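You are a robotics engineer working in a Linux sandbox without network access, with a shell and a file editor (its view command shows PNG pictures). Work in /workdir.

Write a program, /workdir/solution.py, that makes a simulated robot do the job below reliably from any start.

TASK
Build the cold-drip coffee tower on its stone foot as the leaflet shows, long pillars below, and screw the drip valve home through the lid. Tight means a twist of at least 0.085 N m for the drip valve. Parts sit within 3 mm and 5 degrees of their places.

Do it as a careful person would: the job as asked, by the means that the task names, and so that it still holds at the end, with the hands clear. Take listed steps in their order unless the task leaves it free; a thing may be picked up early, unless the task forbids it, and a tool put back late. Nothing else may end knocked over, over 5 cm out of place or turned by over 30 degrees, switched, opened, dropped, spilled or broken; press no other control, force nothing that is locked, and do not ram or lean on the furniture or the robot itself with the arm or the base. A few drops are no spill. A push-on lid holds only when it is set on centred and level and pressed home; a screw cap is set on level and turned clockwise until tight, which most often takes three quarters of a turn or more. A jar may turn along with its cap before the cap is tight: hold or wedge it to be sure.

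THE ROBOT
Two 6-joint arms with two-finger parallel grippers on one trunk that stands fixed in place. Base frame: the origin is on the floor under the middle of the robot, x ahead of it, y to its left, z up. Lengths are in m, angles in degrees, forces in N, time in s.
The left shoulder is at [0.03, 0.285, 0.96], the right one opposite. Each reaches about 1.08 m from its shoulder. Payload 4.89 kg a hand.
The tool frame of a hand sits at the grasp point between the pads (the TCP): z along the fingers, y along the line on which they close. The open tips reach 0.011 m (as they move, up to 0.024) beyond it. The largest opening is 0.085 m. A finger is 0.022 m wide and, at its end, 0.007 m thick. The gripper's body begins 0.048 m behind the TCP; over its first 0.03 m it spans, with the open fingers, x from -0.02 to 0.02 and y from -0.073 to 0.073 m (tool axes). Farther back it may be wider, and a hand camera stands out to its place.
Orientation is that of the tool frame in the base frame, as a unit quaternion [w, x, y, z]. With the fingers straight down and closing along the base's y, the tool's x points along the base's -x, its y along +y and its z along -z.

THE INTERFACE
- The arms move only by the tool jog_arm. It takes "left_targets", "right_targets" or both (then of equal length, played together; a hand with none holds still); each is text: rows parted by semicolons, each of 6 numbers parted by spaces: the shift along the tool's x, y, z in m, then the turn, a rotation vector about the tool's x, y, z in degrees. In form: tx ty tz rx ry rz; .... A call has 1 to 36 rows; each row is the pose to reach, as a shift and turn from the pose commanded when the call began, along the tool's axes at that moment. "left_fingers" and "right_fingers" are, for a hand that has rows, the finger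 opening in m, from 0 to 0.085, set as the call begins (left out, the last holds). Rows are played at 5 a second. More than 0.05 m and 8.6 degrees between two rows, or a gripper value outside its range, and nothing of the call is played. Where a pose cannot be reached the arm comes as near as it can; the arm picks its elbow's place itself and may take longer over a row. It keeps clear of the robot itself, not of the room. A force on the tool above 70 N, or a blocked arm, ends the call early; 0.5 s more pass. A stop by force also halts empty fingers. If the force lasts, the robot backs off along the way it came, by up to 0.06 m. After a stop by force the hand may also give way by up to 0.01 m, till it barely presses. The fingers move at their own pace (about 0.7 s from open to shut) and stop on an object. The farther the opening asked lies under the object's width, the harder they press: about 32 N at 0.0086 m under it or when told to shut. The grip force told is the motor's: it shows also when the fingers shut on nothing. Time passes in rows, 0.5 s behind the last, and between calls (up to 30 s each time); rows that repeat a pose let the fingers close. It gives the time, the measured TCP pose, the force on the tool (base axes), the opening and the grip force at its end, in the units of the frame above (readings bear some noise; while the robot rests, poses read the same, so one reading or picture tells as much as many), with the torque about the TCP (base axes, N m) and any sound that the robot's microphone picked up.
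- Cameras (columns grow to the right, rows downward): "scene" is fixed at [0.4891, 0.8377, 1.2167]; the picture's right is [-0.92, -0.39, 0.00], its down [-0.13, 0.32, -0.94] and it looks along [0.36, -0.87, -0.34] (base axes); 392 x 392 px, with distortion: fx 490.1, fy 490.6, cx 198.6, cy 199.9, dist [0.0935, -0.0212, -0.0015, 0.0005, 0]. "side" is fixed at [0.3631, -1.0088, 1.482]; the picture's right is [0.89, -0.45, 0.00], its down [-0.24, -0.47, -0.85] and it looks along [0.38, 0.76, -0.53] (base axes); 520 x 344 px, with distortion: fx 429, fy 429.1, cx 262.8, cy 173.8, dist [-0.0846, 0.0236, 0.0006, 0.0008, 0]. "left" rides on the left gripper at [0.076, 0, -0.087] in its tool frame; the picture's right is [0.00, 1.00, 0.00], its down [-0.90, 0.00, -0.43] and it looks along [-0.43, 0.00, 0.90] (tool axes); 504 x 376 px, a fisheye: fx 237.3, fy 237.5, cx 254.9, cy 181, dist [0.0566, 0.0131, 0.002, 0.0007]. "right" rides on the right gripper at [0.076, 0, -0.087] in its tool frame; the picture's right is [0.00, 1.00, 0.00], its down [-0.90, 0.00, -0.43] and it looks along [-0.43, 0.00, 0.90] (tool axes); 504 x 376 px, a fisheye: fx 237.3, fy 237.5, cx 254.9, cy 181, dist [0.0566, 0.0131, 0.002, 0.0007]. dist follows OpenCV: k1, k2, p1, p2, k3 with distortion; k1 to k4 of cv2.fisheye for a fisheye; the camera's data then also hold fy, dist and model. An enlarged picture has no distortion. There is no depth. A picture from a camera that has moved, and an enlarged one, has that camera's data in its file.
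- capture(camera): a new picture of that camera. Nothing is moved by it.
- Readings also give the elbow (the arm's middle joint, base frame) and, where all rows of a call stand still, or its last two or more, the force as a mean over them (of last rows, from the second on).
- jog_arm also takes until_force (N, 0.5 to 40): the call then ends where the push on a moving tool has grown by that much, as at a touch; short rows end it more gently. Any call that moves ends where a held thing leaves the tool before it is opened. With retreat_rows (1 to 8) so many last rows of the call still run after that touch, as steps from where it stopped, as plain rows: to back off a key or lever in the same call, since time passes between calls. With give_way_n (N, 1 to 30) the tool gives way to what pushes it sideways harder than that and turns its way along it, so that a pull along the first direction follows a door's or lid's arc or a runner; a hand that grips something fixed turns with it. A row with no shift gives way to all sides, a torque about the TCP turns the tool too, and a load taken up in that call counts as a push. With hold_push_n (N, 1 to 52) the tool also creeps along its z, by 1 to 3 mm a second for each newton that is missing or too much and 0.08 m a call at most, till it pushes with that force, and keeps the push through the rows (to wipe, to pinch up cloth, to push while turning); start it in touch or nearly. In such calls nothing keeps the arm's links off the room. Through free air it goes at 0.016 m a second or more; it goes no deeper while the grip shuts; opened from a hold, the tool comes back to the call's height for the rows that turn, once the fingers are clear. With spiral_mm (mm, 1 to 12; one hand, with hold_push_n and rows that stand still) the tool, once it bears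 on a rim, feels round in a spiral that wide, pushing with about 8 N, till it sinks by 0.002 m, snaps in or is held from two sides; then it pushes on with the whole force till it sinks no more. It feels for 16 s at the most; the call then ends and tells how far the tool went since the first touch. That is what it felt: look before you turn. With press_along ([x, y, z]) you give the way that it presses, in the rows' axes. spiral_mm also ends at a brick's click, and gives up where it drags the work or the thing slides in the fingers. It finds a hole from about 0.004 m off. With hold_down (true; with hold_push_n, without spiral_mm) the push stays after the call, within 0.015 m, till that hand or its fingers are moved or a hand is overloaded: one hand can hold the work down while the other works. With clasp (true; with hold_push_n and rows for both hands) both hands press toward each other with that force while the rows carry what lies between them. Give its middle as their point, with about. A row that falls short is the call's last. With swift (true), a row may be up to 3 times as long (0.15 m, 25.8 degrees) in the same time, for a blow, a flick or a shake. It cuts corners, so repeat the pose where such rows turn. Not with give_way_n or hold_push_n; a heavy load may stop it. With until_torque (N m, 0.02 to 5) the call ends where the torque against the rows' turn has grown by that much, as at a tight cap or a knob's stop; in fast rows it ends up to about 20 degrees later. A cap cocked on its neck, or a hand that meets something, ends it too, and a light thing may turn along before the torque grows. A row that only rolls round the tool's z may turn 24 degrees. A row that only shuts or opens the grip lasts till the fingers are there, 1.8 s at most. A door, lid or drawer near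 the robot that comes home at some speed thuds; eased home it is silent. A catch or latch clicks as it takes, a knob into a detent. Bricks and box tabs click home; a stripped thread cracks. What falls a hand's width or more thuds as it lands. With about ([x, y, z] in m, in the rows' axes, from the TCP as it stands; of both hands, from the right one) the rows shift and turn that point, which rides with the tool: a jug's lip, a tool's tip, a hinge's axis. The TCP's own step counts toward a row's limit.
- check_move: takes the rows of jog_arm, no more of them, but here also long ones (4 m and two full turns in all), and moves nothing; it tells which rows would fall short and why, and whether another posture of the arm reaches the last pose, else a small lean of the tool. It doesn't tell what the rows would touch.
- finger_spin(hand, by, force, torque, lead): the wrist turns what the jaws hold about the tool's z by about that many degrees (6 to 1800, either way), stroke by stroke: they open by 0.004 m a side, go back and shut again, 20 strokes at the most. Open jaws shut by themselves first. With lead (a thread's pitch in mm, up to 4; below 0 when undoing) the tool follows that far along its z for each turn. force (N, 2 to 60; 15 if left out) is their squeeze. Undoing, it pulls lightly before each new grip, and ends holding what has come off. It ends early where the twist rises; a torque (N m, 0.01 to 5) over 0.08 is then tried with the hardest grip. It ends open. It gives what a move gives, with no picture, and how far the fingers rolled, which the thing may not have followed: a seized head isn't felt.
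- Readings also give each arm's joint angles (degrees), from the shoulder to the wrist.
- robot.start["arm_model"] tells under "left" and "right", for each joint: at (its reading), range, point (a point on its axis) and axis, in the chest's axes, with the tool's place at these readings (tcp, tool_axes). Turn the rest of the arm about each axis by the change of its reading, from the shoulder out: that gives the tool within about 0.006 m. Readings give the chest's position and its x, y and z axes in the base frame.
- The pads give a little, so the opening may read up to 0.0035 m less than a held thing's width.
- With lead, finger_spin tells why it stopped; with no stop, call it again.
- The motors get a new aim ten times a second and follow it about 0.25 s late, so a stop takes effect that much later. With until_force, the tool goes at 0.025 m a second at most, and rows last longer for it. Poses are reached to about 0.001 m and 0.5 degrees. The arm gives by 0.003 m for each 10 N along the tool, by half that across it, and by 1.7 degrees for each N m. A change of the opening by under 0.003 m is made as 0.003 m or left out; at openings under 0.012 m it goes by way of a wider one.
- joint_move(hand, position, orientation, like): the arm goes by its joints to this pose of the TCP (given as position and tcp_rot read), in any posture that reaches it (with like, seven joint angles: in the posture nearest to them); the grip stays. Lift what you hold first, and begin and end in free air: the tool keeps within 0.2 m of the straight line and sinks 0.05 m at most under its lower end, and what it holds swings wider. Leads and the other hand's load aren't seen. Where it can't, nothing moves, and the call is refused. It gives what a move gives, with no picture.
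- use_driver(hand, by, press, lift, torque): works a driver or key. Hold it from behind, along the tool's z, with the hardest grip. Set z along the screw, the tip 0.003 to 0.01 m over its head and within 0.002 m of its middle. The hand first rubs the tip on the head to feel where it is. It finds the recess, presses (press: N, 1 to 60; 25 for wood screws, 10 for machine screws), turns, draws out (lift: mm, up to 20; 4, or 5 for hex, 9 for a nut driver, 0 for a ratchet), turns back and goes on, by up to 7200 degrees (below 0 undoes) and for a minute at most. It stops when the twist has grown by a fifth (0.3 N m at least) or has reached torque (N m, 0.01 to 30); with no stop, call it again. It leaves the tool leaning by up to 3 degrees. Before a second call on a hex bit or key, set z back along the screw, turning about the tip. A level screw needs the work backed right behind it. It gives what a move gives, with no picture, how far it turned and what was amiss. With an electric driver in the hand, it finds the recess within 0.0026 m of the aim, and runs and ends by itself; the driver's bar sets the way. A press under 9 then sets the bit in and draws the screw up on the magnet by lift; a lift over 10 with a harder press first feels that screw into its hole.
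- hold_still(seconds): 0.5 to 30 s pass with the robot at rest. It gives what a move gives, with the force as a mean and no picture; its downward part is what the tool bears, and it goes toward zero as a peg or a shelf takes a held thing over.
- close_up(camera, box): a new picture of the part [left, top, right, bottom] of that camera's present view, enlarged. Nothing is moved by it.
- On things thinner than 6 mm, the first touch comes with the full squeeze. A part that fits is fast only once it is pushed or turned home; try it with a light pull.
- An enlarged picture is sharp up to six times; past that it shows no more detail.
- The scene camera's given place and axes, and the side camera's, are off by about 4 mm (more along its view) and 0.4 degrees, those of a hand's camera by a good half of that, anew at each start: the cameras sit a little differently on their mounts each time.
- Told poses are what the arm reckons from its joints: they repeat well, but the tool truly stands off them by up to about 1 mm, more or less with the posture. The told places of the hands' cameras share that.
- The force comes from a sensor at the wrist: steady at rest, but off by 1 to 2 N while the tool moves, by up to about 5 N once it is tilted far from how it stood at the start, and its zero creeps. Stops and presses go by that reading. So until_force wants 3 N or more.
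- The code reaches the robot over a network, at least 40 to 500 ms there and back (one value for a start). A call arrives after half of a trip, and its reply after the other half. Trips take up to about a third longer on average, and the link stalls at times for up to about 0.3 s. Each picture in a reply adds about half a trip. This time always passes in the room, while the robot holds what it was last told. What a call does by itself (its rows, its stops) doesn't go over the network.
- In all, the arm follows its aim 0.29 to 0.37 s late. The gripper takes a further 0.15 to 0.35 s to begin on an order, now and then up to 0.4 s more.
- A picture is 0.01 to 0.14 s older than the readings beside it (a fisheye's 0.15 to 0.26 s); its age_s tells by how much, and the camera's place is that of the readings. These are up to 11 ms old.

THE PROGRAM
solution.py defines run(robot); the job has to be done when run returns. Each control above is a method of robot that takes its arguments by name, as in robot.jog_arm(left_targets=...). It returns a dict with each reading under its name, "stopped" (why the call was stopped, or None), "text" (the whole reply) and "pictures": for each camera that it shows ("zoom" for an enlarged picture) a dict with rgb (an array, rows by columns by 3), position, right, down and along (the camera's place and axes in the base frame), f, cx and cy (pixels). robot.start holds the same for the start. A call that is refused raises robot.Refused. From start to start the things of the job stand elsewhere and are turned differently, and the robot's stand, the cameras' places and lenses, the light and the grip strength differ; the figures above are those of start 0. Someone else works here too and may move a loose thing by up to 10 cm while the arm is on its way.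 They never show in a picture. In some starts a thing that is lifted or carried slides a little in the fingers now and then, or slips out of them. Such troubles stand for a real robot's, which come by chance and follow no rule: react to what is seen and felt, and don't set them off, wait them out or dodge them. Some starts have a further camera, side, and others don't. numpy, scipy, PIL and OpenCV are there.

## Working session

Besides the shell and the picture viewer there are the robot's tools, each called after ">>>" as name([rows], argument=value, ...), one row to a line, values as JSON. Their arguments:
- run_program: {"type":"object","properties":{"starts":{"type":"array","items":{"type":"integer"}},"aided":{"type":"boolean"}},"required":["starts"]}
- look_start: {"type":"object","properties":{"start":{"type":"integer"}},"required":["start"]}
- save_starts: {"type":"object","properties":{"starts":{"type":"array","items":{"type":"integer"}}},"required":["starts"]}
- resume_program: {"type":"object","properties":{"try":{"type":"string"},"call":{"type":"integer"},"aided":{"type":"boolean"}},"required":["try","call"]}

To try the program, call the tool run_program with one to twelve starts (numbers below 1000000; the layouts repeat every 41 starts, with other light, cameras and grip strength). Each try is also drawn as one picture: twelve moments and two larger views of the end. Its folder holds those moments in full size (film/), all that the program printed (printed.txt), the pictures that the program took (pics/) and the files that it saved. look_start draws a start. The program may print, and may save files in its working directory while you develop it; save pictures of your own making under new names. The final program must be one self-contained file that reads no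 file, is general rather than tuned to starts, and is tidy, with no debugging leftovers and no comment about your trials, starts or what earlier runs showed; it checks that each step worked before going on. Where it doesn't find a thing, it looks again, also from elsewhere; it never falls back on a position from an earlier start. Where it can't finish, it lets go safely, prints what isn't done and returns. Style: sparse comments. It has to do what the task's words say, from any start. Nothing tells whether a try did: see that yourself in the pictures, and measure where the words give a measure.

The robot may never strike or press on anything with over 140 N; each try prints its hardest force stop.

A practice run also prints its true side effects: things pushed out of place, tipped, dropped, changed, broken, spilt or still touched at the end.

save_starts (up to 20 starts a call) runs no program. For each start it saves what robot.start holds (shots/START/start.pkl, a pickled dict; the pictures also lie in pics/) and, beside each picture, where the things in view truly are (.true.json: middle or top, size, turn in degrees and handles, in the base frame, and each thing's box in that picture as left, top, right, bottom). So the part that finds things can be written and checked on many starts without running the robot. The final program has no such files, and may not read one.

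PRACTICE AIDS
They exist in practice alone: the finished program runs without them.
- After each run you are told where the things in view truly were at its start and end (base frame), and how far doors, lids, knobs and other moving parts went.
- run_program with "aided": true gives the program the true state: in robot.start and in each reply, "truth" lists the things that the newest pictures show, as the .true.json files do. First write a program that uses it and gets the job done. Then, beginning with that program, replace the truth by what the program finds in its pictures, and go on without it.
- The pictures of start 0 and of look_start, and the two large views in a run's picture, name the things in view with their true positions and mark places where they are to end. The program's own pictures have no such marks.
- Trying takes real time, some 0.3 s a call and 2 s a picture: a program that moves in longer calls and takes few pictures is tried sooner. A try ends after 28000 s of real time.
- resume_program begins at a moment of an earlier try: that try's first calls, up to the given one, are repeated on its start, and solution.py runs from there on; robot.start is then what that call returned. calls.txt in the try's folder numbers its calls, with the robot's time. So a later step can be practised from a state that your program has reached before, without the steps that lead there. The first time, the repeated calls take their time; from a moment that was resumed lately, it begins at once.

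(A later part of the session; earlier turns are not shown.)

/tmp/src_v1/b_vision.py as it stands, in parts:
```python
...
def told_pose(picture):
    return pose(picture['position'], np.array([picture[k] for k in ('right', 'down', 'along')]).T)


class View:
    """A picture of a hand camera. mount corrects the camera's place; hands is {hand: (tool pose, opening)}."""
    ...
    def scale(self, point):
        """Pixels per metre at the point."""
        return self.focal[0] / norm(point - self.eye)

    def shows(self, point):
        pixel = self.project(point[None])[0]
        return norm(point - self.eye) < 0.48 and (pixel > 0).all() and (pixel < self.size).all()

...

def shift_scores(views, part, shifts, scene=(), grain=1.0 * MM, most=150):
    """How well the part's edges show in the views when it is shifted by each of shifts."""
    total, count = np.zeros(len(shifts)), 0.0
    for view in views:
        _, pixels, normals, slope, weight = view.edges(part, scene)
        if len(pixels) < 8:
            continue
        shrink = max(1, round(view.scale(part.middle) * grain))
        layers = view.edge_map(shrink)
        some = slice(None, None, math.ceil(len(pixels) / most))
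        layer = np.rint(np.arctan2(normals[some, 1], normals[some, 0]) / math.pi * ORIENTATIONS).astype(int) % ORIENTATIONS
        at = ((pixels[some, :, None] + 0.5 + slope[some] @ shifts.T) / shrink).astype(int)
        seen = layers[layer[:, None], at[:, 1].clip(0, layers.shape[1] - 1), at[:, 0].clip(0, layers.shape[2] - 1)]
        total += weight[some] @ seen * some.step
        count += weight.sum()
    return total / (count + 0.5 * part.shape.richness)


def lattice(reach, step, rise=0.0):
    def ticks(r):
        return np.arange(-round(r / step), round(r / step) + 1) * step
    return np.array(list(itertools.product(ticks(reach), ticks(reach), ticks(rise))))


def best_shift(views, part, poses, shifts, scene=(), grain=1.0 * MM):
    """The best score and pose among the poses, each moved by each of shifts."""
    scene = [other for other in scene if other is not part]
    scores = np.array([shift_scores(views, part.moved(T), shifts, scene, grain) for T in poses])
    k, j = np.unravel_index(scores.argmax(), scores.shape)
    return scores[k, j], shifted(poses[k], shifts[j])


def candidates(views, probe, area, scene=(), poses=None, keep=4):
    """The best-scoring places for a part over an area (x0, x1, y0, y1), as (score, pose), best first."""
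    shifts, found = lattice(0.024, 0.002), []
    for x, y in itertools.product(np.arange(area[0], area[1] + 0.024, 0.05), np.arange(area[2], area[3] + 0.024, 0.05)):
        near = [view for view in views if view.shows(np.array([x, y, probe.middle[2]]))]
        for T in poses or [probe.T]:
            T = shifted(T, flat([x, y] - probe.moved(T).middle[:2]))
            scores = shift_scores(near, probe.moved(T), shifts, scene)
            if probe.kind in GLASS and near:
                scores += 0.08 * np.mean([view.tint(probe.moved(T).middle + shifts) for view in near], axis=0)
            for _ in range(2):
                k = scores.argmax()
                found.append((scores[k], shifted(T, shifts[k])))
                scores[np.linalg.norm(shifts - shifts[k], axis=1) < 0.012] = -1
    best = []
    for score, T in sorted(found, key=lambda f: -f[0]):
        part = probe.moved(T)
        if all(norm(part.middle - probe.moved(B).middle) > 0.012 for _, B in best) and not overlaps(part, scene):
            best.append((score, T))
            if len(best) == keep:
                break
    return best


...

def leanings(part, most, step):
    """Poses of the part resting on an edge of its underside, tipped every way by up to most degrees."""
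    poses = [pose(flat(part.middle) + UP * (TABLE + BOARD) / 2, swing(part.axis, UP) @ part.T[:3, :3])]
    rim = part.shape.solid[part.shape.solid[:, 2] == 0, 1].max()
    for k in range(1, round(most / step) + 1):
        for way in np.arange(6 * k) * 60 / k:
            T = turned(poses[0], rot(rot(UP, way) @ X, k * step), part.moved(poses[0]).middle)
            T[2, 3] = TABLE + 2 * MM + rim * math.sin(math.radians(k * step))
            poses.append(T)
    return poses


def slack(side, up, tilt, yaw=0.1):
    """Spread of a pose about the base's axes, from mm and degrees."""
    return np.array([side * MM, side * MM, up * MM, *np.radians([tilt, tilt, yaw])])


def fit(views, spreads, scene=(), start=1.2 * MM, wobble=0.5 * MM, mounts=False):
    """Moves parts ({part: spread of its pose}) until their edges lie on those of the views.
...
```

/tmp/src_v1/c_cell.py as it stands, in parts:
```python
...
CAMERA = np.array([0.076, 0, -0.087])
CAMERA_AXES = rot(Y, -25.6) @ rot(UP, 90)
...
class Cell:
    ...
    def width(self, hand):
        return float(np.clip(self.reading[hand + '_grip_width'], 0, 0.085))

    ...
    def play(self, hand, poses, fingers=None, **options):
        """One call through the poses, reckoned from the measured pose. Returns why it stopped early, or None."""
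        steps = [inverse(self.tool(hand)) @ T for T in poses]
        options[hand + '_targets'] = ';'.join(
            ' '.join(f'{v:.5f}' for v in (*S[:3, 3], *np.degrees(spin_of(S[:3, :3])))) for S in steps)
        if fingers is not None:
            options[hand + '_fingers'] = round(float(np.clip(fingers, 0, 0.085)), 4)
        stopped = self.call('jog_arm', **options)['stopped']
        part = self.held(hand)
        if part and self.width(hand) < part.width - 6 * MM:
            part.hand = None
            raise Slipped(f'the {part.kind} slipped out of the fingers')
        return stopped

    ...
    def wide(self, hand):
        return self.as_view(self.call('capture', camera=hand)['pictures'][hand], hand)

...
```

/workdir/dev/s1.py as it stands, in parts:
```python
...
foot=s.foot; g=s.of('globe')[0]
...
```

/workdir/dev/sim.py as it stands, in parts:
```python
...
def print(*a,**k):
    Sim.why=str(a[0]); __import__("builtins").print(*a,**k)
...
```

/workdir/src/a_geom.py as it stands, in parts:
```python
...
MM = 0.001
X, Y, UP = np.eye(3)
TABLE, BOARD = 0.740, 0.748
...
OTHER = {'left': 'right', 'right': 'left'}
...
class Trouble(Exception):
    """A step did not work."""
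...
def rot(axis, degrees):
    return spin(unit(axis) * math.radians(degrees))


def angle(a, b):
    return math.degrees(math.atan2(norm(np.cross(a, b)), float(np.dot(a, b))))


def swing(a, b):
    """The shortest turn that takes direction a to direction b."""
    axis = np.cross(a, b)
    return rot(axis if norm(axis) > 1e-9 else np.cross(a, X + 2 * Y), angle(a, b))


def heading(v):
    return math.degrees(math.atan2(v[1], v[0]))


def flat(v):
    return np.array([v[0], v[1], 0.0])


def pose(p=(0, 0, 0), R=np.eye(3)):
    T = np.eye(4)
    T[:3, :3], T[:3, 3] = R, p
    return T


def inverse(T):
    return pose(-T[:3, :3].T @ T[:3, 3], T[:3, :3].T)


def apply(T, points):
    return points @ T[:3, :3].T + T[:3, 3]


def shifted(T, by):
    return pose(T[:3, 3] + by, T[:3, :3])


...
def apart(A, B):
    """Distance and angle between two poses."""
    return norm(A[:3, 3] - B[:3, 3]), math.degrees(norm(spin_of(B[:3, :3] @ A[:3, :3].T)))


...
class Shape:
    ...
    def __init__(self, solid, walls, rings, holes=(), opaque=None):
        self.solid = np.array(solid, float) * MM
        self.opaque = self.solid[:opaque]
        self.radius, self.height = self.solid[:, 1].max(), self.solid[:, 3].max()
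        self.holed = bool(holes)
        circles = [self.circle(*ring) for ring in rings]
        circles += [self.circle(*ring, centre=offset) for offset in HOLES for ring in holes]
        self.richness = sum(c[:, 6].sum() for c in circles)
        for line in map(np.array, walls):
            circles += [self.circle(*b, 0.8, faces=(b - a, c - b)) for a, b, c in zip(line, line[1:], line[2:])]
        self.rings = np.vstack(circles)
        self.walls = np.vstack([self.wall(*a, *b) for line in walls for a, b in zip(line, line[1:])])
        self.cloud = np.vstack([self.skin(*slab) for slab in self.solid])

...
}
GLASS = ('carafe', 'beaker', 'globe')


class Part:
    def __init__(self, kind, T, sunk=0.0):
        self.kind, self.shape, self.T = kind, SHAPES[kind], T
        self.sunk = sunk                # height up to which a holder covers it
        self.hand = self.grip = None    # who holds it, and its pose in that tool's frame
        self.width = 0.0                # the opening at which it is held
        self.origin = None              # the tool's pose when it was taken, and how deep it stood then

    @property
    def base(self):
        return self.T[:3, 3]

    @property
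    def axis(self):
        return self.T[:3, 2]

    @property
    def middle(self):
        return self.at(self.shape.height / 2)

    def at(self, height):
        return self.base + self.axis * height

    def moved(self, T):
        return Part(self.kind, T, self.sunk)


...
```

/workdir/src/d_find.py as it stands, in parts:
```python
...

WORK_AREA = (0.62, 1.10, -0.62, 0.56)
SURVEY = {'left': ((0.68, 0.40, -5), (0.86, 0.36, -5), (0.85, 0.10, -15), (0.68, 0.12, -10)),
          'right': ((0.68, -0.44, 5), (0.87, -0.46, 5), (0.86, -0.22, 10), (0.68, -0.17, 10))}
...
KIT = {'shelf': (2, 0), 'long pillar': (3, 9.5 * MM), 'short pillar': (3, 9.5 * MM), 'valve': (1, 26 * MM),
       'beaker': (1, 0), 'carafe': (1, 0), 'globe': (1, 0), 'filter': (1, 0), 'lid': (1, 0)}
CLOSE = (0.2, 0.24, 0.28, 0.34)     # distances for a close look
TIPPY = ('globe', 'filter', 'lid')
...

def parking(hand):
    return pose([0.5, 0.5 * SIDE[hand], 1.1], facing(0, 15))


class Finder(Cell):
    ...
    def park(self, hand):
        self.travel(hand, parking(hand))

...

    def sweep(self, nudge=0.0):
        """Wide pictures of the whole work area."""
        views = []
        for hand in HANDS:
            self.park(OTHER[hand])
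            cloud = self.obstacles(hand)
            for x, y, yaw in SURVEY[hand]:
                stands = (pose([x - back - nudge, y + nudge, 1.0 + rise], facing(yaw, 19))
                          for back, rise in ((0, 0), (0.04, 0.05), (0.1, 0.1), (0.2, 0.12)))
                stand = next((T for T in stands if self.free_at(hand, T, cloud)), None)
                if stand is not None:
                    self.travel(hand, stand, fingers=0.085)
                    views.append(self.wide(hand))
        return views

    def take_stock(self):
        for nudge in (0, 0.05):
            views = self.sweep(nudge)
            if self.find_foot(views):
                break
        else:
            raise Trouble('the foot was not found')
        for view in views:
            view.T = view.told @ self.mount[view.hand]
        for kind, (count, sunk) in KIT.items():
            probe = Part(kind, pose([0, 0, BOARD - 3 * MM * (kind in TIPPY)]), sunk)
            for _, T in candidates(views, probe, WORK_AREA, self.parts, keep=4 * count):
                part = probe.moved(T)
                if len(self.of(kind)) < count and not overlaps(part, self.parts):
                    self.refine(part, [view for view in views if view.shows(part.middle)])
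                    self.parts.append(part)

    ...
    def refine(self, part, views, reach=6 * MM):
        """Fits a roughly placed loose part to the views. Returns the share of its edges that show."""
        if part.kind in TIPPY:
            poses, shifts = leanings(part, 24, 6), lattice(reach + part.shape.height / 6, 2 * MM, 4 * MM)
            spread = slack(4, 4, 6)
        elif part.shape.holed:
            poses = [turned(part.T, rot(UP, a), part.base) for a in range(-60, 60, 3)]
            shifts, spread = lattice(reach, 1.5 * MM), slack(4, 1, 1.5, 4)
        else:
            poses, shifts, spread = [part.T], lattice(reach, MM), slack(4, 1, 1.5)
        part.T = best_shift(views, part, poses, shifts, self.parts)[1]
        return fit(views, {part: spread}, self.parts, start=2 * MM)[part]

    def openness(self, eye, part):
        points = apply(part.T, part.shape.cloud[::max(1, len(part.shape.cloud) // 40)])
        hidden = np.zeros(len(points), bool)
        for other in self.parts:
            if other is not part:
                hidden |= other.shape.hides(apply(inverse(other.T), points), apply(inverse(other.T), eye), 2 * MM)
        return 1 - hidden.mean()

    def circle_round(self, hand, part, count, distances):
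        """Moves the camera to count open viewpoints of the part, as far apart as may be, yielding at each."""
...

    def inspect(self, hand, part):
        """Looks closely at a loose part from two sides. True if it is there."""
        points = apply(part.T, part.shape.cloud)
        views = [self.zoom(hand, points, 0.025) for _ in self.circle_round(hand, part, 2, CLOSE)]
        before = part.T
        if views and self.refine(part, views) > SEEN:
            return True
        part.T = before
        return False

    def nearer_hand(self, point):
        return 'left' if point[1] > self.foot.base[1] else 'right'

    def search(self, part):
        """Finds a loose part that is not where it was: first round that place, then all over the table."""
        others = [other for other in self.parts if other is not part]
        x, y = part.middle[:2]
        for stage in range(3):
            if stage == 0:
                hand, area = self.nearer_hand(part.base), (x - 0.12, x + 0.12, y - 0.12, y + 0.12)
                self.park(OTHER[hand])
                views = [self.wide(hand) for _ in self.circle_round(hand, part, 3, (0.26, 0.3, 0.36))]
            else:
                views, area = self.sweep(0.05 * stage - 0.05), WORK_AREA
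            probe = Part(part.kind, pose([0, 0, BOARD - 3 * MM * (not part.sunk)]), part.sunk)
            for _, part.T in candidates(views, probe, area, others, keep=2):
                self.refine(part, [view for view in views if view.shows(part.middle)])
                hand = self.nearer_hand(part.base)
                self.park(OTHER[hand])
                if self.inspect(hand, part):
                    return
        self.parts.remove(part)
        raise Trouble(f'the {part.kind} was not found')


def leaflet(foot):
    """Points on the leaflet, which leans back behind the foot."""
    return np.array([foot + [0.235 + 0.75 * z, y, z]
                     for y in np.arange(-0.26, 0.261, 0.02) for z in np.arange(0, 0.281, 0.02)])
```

View /tmp/a.png

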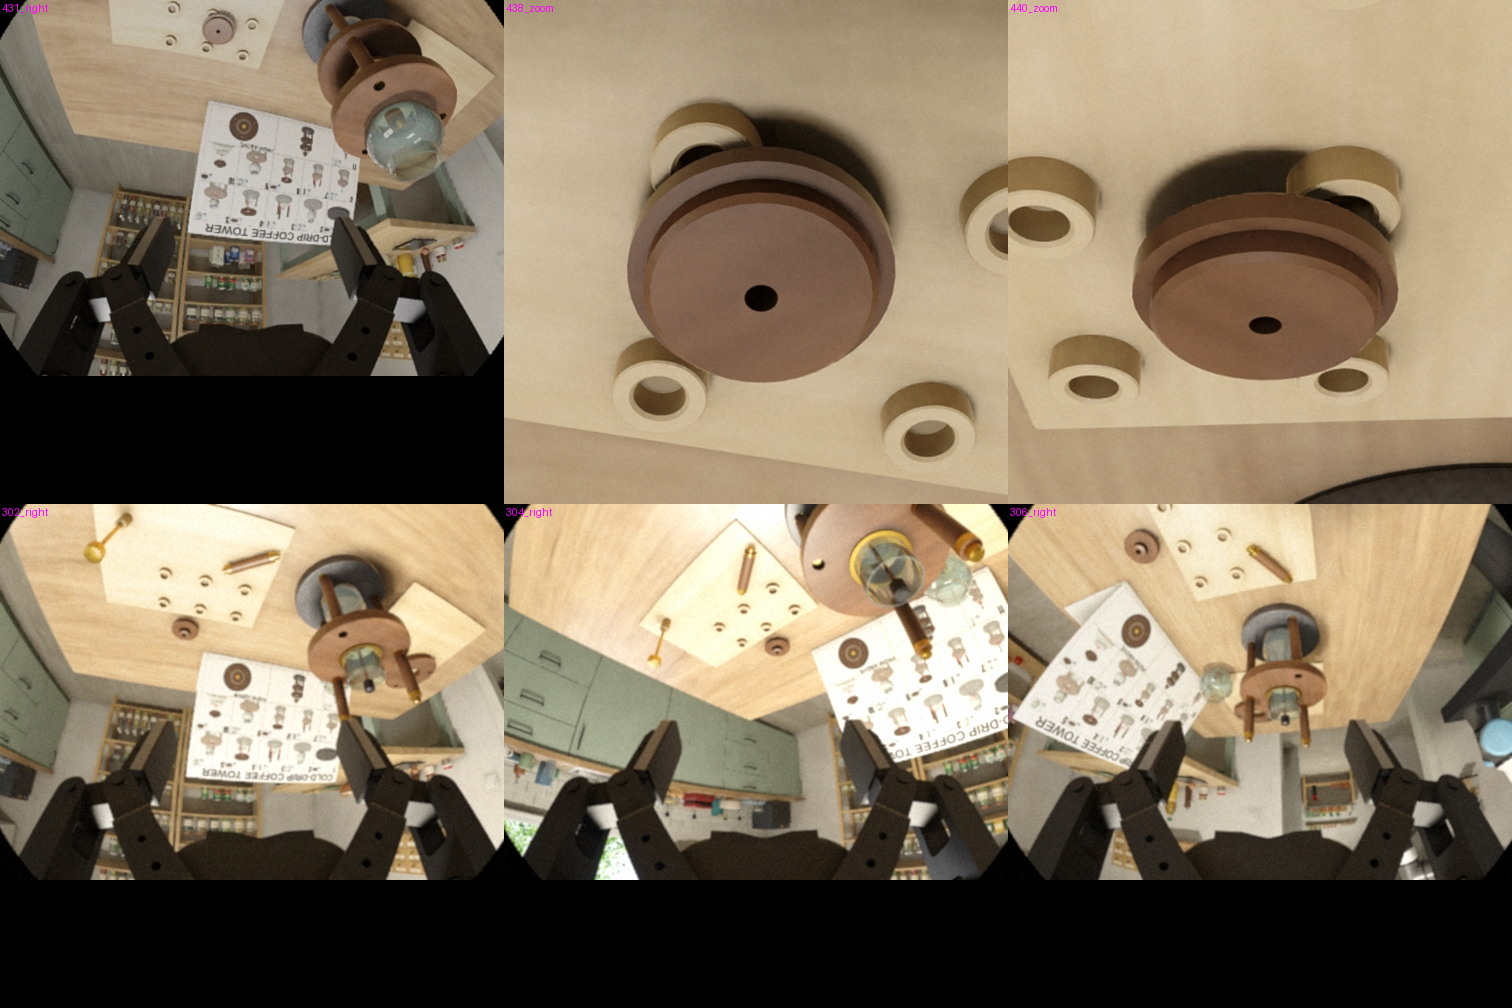

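```bash
cd /workdir; cp -r src dev/src_v2; python3 - <<'E'
p='src/b_vision.py'; s=open(p).read()
a=s.index('def leanings('); b=s.index('def slack(')
s=s[:a]+'''def resting(part, axis, level):
    """The part's pose with its axis this way, its middle over the same spot and its lowest point at level."""
    R = swing(part.axis, axis) @ part.T[:3, :3]
    T = pose(flat(part.middle - axis * part.shape.height / 2), R)
    return shifted(T, UP * (level - apply(T, part.shape.cloud)[:, 2].min()))


def cone(axis, most, step):
    """Directions up to most degrees from the axis, about step degrees apart."""
    return [swing(UP, axis) @ rot(UP, 60 * j / max(k, 1)) @ rot(Y, k * step) @ UP
            for k in range(round(most / step) + 1) for j in range(max(1, 6 * k))]


'''+s[b:]
s=s.replace("def candidates(views, probe, area, scene=(), poses=None, keep=4):","def candidates(views, probe, area, scene=(), poses=None, keep=4, grain=1.0 * MM):")
s=s.replace("scores = shift_scores(near, probe.moved(T), shifts, scene)","scores = shift_scores(near, probe.moved(T), shifts, scene, grain)")
open(p,'w').write(s)
E
cat runs/025_start56/pics/302_right.json | head -c 700; ls runs/025_start56/*.pkl | tail -1;  ls runs/025_start65/*.pkl | tail -1
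cat > dev/f1.py <<'E'
import sys,json; exec(open('/workdir/dev/lib.py').read())
def load(run,names,st):
    V=[]
    for n in names:
        d=json.load(open(f'{run}/pics/{n[0]}.json')); d['rgb']=cv2.imread(f'{run}/pics/{n[0]}.png')[...,::-1]
        d={**d,**d.get('camera',{})} if isinstance(d.get('camera'),dict) else d
        d.setdefault('f',d.get('fx')); h=n[1]
        tool=told_pose(d)@inverse(pose(CAMERA,CAMERA_AXES))
        V.append(View(d,h,st['mount'][h],{h:(tool,.085)} if 'zoom' not in n[0] else {}))
    return V
def scene(st): return [Part(k,T,s) for k,T,s,*_ in st['parts']]
if __name__=='__main__':
  for run,names,kind,xy,tilts in (('runs/025_start56',['302_right','304_right','306_right'],'short pillar',(.783,-.19),(0,90)),('runs/025_start65',['388','390','392'],'lid',(.868,-.179),(0,90,126,180))):
    st=pickle.load(open(sorted(glob.glob(run+'/state*'))[-1],'rb'))
    if kind=='lid': names=['431_right','433_right','435_right']
    V=load(run,[(n,'right') for n in names],st)
    S=[Part(k,T,s) for k,T,s,h,g,b in st['parts'] if b or k!=kind]
    area=(xy[0]-.12,xy[0]+.12,xy[1]-.12,xy[1]+.12)
    for tilt in tilts:
      for step,grain in ((5,1),(10,1),(10,2),(15,2)):
        probe=Part(kind,pose()); t=time.process_time()
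        ways=range(0,180 if 'pillar' in kind else 360,step) if tilt%180 else [0]
        poses=[resting(probe,rot(UP,w)@rot(Y,tilt)@UP,TABLE+5*MM) for w in ways]
        C=candidates(V,probe,area,S,poses,3,grain*MM)
        print(kind,tilt,step,grain,'%.0fs'%(time.process_time()-t),[('%.2f'%s,(probe.moved(T).middle*1000).round().astype(int).tolist(),round(heading(T[:3,2]))) for s,T in C],flush=True)
E
export OMP_NUM_THREADS=1 OPENBLAS_NUM_THREADS=1; python3 dev/f1.py
```

```text
{"position": [0.5835, -0.2531, 1.0982], "right": [-0.2996, 0.9541, -0.0021], "down": [0.5005, 0.159, 0.8509], "along": [0.8122, 0.2539, -0.5252], "f": 237.3, "cx": 254.9, "cy": 181.0, "fy": 237.5, "dist": [0.0566, 0.0131, 0.002, 0.0007], "model": "fisheye", "age_s": 0.178}runs/025_start56/state_249.pkl
runs/025_start65/state_368.pkl
short pillar 0 5 1 0s [('0.00', [639, -334, 791], 0), ('0.00', [639, -322, 791], 0), ('0.00', [639, -284, 791], 0)]
short pillar 0 10 1 0s [('0.00', [639, -334, 791], 0), ('0.00', [639, -322, 791], 0), ('0.00', [639, -284, 791], 0)]
short pillar 0 10 2 0s [('0.00', [639, -334, 791], 0), ('0.00', [639, -322, 791], 0), ('0.00', [639, -284, 791], 0)]
short pillar 0 15 2 0s [('0.00', [639, -334, 791], 0), ('0.00', [639, -322, 791], 0), ('0.00', [639, -284, 791], 0)]
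short pillar 90 5 1 0s [('0.00', [639, -334, 754], 0), ('0.00', [639, -322, 754], 0), ('0.00', [639, -284, 754], 0)]
short pillar 90 10 1 0s [('0.00', [639, -334, 754], 0), ('0.00', [639, -322, 754], 0), ('0.00', [639, -284, 754], 0)]
short pillar 90 10 2 0s [('0.00', [639, -334, 754], 0), ('0.00', [639, -322, 754], 0), ('0.00', [639, -284, 754], 0)]
short pillar 90 15 2 0s [('0.00', [639, -334, 754], 0), ('0.00', [639, -322, 754], 0), ('0.00', [639, -284, 754], 0)]
lid 0 5 1 0s [('0.00', [724, -323, 758], 0), ('0.00', [724, -311, 758], 0), ('0.00', [724, -273, 758], 0)]
lid 0 10 1 0s [('0.00', [724, -323, 758], 0), ('0.00', [724, -311, 758], 0), ('0.00', [724, -273, 758], 0)]
lid 0 10 2 0s [('0.00', [724, -323, 758], 0), ('0.00', [724, -311, 758], 0), ('0.00', [724, -273, 758], 0)]
lid 0 15 2 0s [('0.00', [724, -323, 758], 0), ('0.00', [724, -311, 758], 0), ('0.00', [724, -273, 758], 0)]
lid 90 5 1 0s [('0.00', [724, -323, 774], 0), ('0.00', [724, -311, 774], 0), ('0.00', [724, -273, 774], 0)]
lid 90 10 1 0s [('0.00', [724, -323, 774], 0), ('0.00', [724, -311, 774], 0), ('0.00', [724, -273, 774], 0)]
lid 90 10 2 0s [('0.00', [724, -323, 774], 0), ('0.00', [724, -311, 774], 0), ('0.00', [724, -273, 774], 0)]
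lid 90 15 2 0s [('0.00', [724, -323, 774], 0), ('0.00', [724, -311, 774], 0), ('0.00', [724, -273, 774], 0)]
lid 126 5 1 0s [('0.00', [724, -323, 769], 0), ('0.00', [724, -311, 769], 0), ('0.00', [724, -273, 769], 0)]
lid 126 10 1 0s [('0.00', [724, -323, 769], 0), ('0.00', [724, -311, 769], 0), ('0.00', [724, -273, 769], 0)]
lid 126 10 2 0s [('0.00', [724, -323, 769], 0), ('0.00', [724, -311, 769], 0), ('0.00', [724, -273, 769], 0)]
lid 126 15 2 0s [('0.00', [724, -323, 769], 0), ('0.00', [724, -311, 769], 0), ('0.00', [724, -273, 769], 0)]
lid 180 5 1 0s [('0.00', [724, -323, 758], 63), ('0.00', [724, -311, 758], 63), ('0.00', [724, -273, 758], 63)]
lid 180 10 1 0s [('0.00', [724, -323, 758], 63), ('0.00', [724, -311, 758], 63), ('0.00', [724, -273, 758], 63)]
lid 180 10 2 0s [('0.00', [724, -323, 758], 63), ('0.00', [724, -311, 758], 63), ('0.00', [724, -273, 758], 63)]
lid 180 15 2 0s [('0.00', [724, -323, 758], 63), ('0.00', [724, -311, 758], 63), ('0.00', [724, -273, 758], 63)]
```

```bash
cd /workdir; export OMP_NUM_THREADS=1 OPENBLAS_NUM_THREADS=1; sed -i 's/C=candidates(V,probe,area/C=candidates(V,probe.moved(poses[0]),area/' dev/f1.py; python3 dev/f1.py
```

```text
short pillar 0 5 1 0s [('0.09', [827, -262, 791], 0), ('0.08', [773, -208, 791], 0), ('0.07', [701, -80, 791], 0)]
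short pillar 0 10 1 0s [('0.09', [827, -262, 791], 0), ('0.08', [773, -208, 791], 0), ('0.07', [701, -80, 791], 0)]
short pillar 0 10 2 0s [('0.09', [827, -262, 791], 0), ('0.08', [773, -208, 791], 0), ('0.07', [701, -80, 791], 0)]
short pillar 0 15 2 0s [('0.09', [827, -262, 791], 0), ('0.08', [773, -208, 791], 0), ('0.07', [701, -80, 791], 0)]
short pillar 90 5 1 5s [('0.21', [771, -202, 754], 125), ('0.12', [763, -190, 754], 125), ('0.11', [927, -268, 754], 175)]
short pillar 90 10 1 3s [('0.15', [771, -202, 754], 130), ('0.11', [929, -270, 754], 0), ('0.10', [763, -190, 754], 120)]
short pillar 90 10 2 2s [('0.15', [771, -202, 754], 130), ('0.11', [929, -270, 754], 0), ('0.10', [763, -190, 754], 120)]
short pillar 90 15 2 2s [('0.14', [771, -202, 754], 120), ('0.11', [929, -270, 754], 0), ('0.10', [763, -190, 754], 120)]
lid 0 5 1 0s [('0.14', [848, -249, 758], 0), ('0.04', [820, -135, 758], 0), ('0.04', [888, -207, 758], 0)]
lid 0 10 1 0s [('0.14', [848, -249, 758], 0), ('0.04', [820, -135, 758], 0), ('0.04', [888, -207, 758], 0)]
lid 0 10 2 0s [('0.14', [848, -249, 758], 0), ('0.04', [820, -135, 758], 0), ('0.04', [888, -207, 758], 0)]
lid 0 15 2 0s [('0.14', [848, -249, 758], 0), ('0.04', [820, -135, 758], 0), ('0.04', [888, -207, 758], 0)]
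lid 90 5 1 6s [('0.07', [942, -147, 774], -45), ('0.07', [958, -133, 774], -45), ('0.07', [830, -101, 774], 130)]
lid 90 10 1 4s [('0.07', [942, -147, 774], -40), ('0.07', [830, -101, 774], 130), ('0.07', [956, -135, 774], -50)]
lid 90 10 2 5s [('0.07', [942, -147, 774], -40), ('0.07', [830, -101, 774], 130), ('0.07', [956, -135, 774], -50)]
lid 90 15 2 3s [('0.07', [942, -147, 774], -45), ('0.07', [958, -133, 774], -45), ('0.06', [886, -265, 774], 165)]
lid 126 5 1 7s [('0.12', [842, -245, 769], -60), ('0.10', [852, -253, 769], 15), ('0.06', [830, -241, 769], -165)]
lid 126 10 1 4s [('0.12', [842, -245, 769], -60), ('0.09', [852, -253, 769], -30), ('0.06', [830, -243, 769], -160)]
lid 126 10 2 4s [('0.12', [842, -245, 769], -60), ('0.09', [852, -253, 769], -30), ('0.06', [830, -243, 769], -160)]
lid 126 15 2 3s [('0.12', [842, -245, 769], -60), ('0.10', [852, -253, 769], 15), ('0.06', [830, -241, 769], -165)]
lid 180 5 1 0s [('0.19', [848, -249, 758], 63), ('0.05', [818, -135, 758], 63), ('0.04', [902, -231, 758], 63)]
lid 180 10 1 0s [('0.19', [848, -249, 758], 63), ('0.05', [818, -135, 758], 63), ('0.04', [902, -231, 758], 63)]
lid 180 10 2 0s [('0.19', [848, -249, 758], 63), ('0.05', [818, -135, 758], 63), ('0.04', [902, -231, 758], 63)]
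lid 180 15 2 0s [('0.19', [848, -249, 758], 63), ('0.05', [818, -135, 758], 63), ('0.04', [902, -231, 758], 63)]
```

```bash
cd /workdir; python3 - <<'E'
def sub(s,a,b,new):
    i=s.index(a); j=s.index(b,i); return s[:i]+new+s[j:]
def rep(s,a,b):
    assert s.count(a)==1,(a,s.count(a)); return s.replace(a,b)
p='src/a_geom.py'; s=open(p).read()
s=rep(s,"GLASS = ('carafe', 'beaker', 'globe')\n","GLASS = ('carafe', 'beaker', 'globe')\nTIPPY = ('globe', 'filter', 'lid')\n")
s=sub(s,"        self.hand = self.grip = None","\n    @property\n    def base","""        self.level = kind not in TIPPY  # whether it is known to stand level
        self.hand = self.grip = None    # who holds it, and its pose in that tool's frame
        self.width = 0.0                # the opening at which it is held
        self.origin = None              # the tool's pose when it was taken, and how deep it stood then
""")
s=rep(s,"    def at(self, height):","""    @property
    def fallen(self):
        return angle(self.axis, UP) > 35

    def at(self, height):""")
s=rep(s,"        self.holed = bool(holes)\n","        self.holed, self.slender = bool(holes), self.radius < 0.3 * self.height\n")
open(p,'w').write(s)

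p='src/b_vision.py'; s=open(p).read()
s=s.replace("keep=4, grain=1.0 * MM):","keep=4):").replace("shifts, scene, grain)\n            if probe","shifts, scene)\n            if probe")
s=s.replace("scene=(), grain=1.0 * MM, most=150)","scene=(), most=150)").replace("view.scale(part.middle) * grain))","view.scale(part.middle) * MM))")
s=s.replace("shifts, scene=(), grain=1.0 * MM):","shifts, scene=()):").replace("shifts, scene, grain) for T","shifts, scene) for T")
open(p,'w').write(s)

p='src/c_cell.py'; s=open(p).read()
s=rep(s,"self.width(hand) < part.width - 6 * MM:","self.width(hand) < max(part.width - 6 * MM, part.width / 2):")
open(p,'w').write(s)

p='src/d_find.py'; s=open(p).read()
s=sub(s,"CLOSE = (","\n\ndef parking","""# kind: the angles from upright at which it may come to lie after a fall
LYING = {'shelf': (), 'long pillar': (90,), 'short pillar': (90,), 'valve': (85,), 'beaker': (83, 97, 180),
         'carafe': (90, 180), 'globe': (65, 115, 180), 'filter': (101,), 'lid': (90, 126, 180)}
CLOSE = (0.2, 0.24, 0.28, 0.34)     # distances for a close look
SEEN, SURE = 0.33, 0.42             # shares of its edges that show where a part is: at least, and beyond doubt
LEAFLET = 0.235, 0.26               # how far behind the foot's middle it stands, and how far to a side it may reach
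""")
s=rep(s,"def sweep(self, nudge=0.0):","def sweep(self, nudge):")
s=rep(s,"pose([x - back - nudge, y + nudge, 1.0 + rise]","pose(np.array([x - back, y, 1.0 + rise]) + nudge")
s=rep(s,"for nudge in (0, 0.05):","for nudge in (0 * X, 0.05 * (Y - X)):")
s=sub(s,"        if part.kind in TIPPY:\n            poses, shifts = leanings","    def openness","""        if not part.level:
            axes = cone(part.axis if part.fallen else UP, *((12, 3) if part.fallen and part.shape.slender else (24, 6)))
            level, rise = (TABLE + 7 * MM, 8 * MM) if part.fallen else (TABLE + 3 * MM, 4 * MM)
            part.T = best_shift(views, part, [resting(part, axis, level) for axis in axes],
                                lattice(reach + part.shape.height / 6, 2 * MM, rise), self.parts)[1]
        spins = range(-60, 60, 3) if part.shape.holed else [0]
        part.T = best_shift(views, part, [part.T @ pose(R=rot(UP, a)) for a in spins], lattice(reach, MM), self.parts)[1]
        return fit(views, {part: slack(4, 1, 1.5, 4) if part.level else slack(4, 4, 6, 6)}, self.parts, start=2 * MM)[part]

""")
s=rep(s,"def inspect(self, hand, part):","def inspect(self, hand, part, least=SEEN):")
s=rep(s,"self.refine(part, views) > SEEN","self.refine(part, views) > least")
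s=sub(s,"    def search(self, part):","\n\ndef leaflet",'''    def guesses(self, part, views, area):
        """Where in the area the part may be, standing or lying, likeliest first."""
        others, found = [other for other in self.parts if other is not part], []
        for tilt in (0, *LYING[part.kind]):
            probe = Part(part.kind, pose(), 0 if tilt else KIT[part.kind][1])
            ways = range(0, 180 if 'pillar' in part.kind else 360, 5 if part.shape.slender else 10) if tilt % 180 else [0]
            poses = [resting(probe, rot(UP, way) @ rot(Y, tilt) @ UP, BOARD - 3 * MM * (not probe.sunk)) for way in ways]
            found += [(score, probe.moved(T)) for score, T in candidates(views, probe.moved(poses[0]), area, others, poses)]
        return [guess for _, guess in sorted(found, key=lambda pair: -pair[0])
                if guess.middle[0] < self.foot.base[0] + LEAFLET[0] or abs(guess.middle[1] - self.foot.base[1]) > LEAFLET[1]]

    def search(self, part):
        """Finds a loose part that is not where it was: first round that place, then all over the table."""
        part.T = resting(part, UP, TABLE)
        x, y = part.middle[:2]
        for nudge, area in ((None, (x - 0.12, x + 0.12, y - 0.12, y + 0.12)), (0 * X, WORK_AREA), (-0.15 * X, TABLE_TOP)):
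            if nudge is None:
                hand = self.nearer_hand(part.base)
                self.park(OTHER[hand])
                views = [self.wide(hand) for _ in self.circle_round(hand, part, 3, (0.26, 0.3, 0.36))]
            else:
                views = self.sweep(nudge)
            for guess in self.guesses(part, views, area)[:3]:
                part.T, part.sunk, part.level = guess.T, guess.sunk, bool(guess.sunk)
                self.refine(part, [view for view in views if view.shows(part.middle)])
                hand = self.nearer_hand(part.base)
                self.park(OTHER[hand])
                if self.inspect(hand, part, SURE):
                    return
        self.parts.remove(part)
        raise Trouble(f'the {part.kind} was not found')
''')
s=rep(s,"WORK_AREA = (0.62, 1.10, -0.62, 0.56)\n","WORK_AREA, TABLE_TOP = (0.62, 1.10, -0.62, 0.56), (0.45, 1.10, -0.75, 0.70)\n")
s=s[:s.index("    return np.array([foot + [0.235")]+"""    behind, aside = LEAFLET
    return np.array([foot + [behind + 0.75 * z, y, z] for y in np.linspace(-aside, aside, 27) for z in np.linspace(0, 0.28, 15)])
"""
open(p,'w').write(s)
E
sed -n '/^class Builder/,/def views_of/p' src/e_build.py | head -5; grep -h 'measure\|sits' runs/025_*/log.txt | awk '{k=$3; if($4=="pillar")k=k$4; for(i=1;i<=NF;i++) if($i~/^q=/){q=substr($i,3); if(!(k in m)||q<m[k])m[k]=q}} END{for(k in m)print k,m[k]}'; grep -h 'refine\|pick ' runs/025_*/log.txt | grep 'q=' | awk '{k=$2" "$3; for(i=1;i<=NF;i++) if($i~/^q=/){q=substr($i,3); a[k]=a[k]" "q}} END{for(k in a){n=split(a[k],b," "); asort(b); print k,b[1],b[2],b[3],b[4],b[5],"med",b[int(n/2)]}}' 2>/dev/null | sort
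```

```text
class Builder(Finder):
    """Picks the parts up and sets them into their seats."""

    def cost_at(self, hand, part, G, rise, others, bearers):
        """How awkward it is to hold the part as it stands with the grasp G; None if that can't be done."""
shelf 0.57
lid 0.57
longpillar 0.48
foot 0.55
beaker 0.54
globe 0.49
shortpillar 0.40
filter 0.47
valve 0.45
carafe 0.53
pick beaker 0.66 0.67 0.67 0.69 0.69 med 0.69
pick carafe 0.08 0.62 0.63 0.63 0.64 med 0.65
pick filter 0.69 0.70 0.72 0.72 0.72 med 0.72
pick globe 0.05 0.55 0.58 0.61 0.61 med 0.61
pick lid 0.70 0.72 0.73 0.74 0.74 med 0.74
pick long 0.67 0.68 0.68 0.69 0.69 med 0.72
pick shelf 0.68 0.69 0.69 0.69 0.69 med 0.73
pick short 0.67 0.70 0.70 0.71 0.71 med 0.75
pick valve 0.55 0.56 0.56 0.56 0.56 med 0.56
refine beaker 0.54 0.54 0.55 0.55 0.56 med 0.56
refine carafe 0.51 0.54 0.54 0.55 0.56 med 0.56
refine filter 0.67 0.67 0.68 0.68 0.68 med 0.71
refine globe 0.43 0.43 0.44 0.44 0.44 med 0.53
refine lid 0.00 0.10 0.15 0.20 0.25 med 0.71
refine long 0.57 0.59 0.59 0.59 0.60 med 0.64
refine shelf 0.66 0.66 0.69 0.69 0.70 med 0.74
refine short 0.08 0.11 0.12 0.13 0.13 med 0.57
refine valve 0.65 0.65 0.65 0.66 0.68 med 0.69
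```

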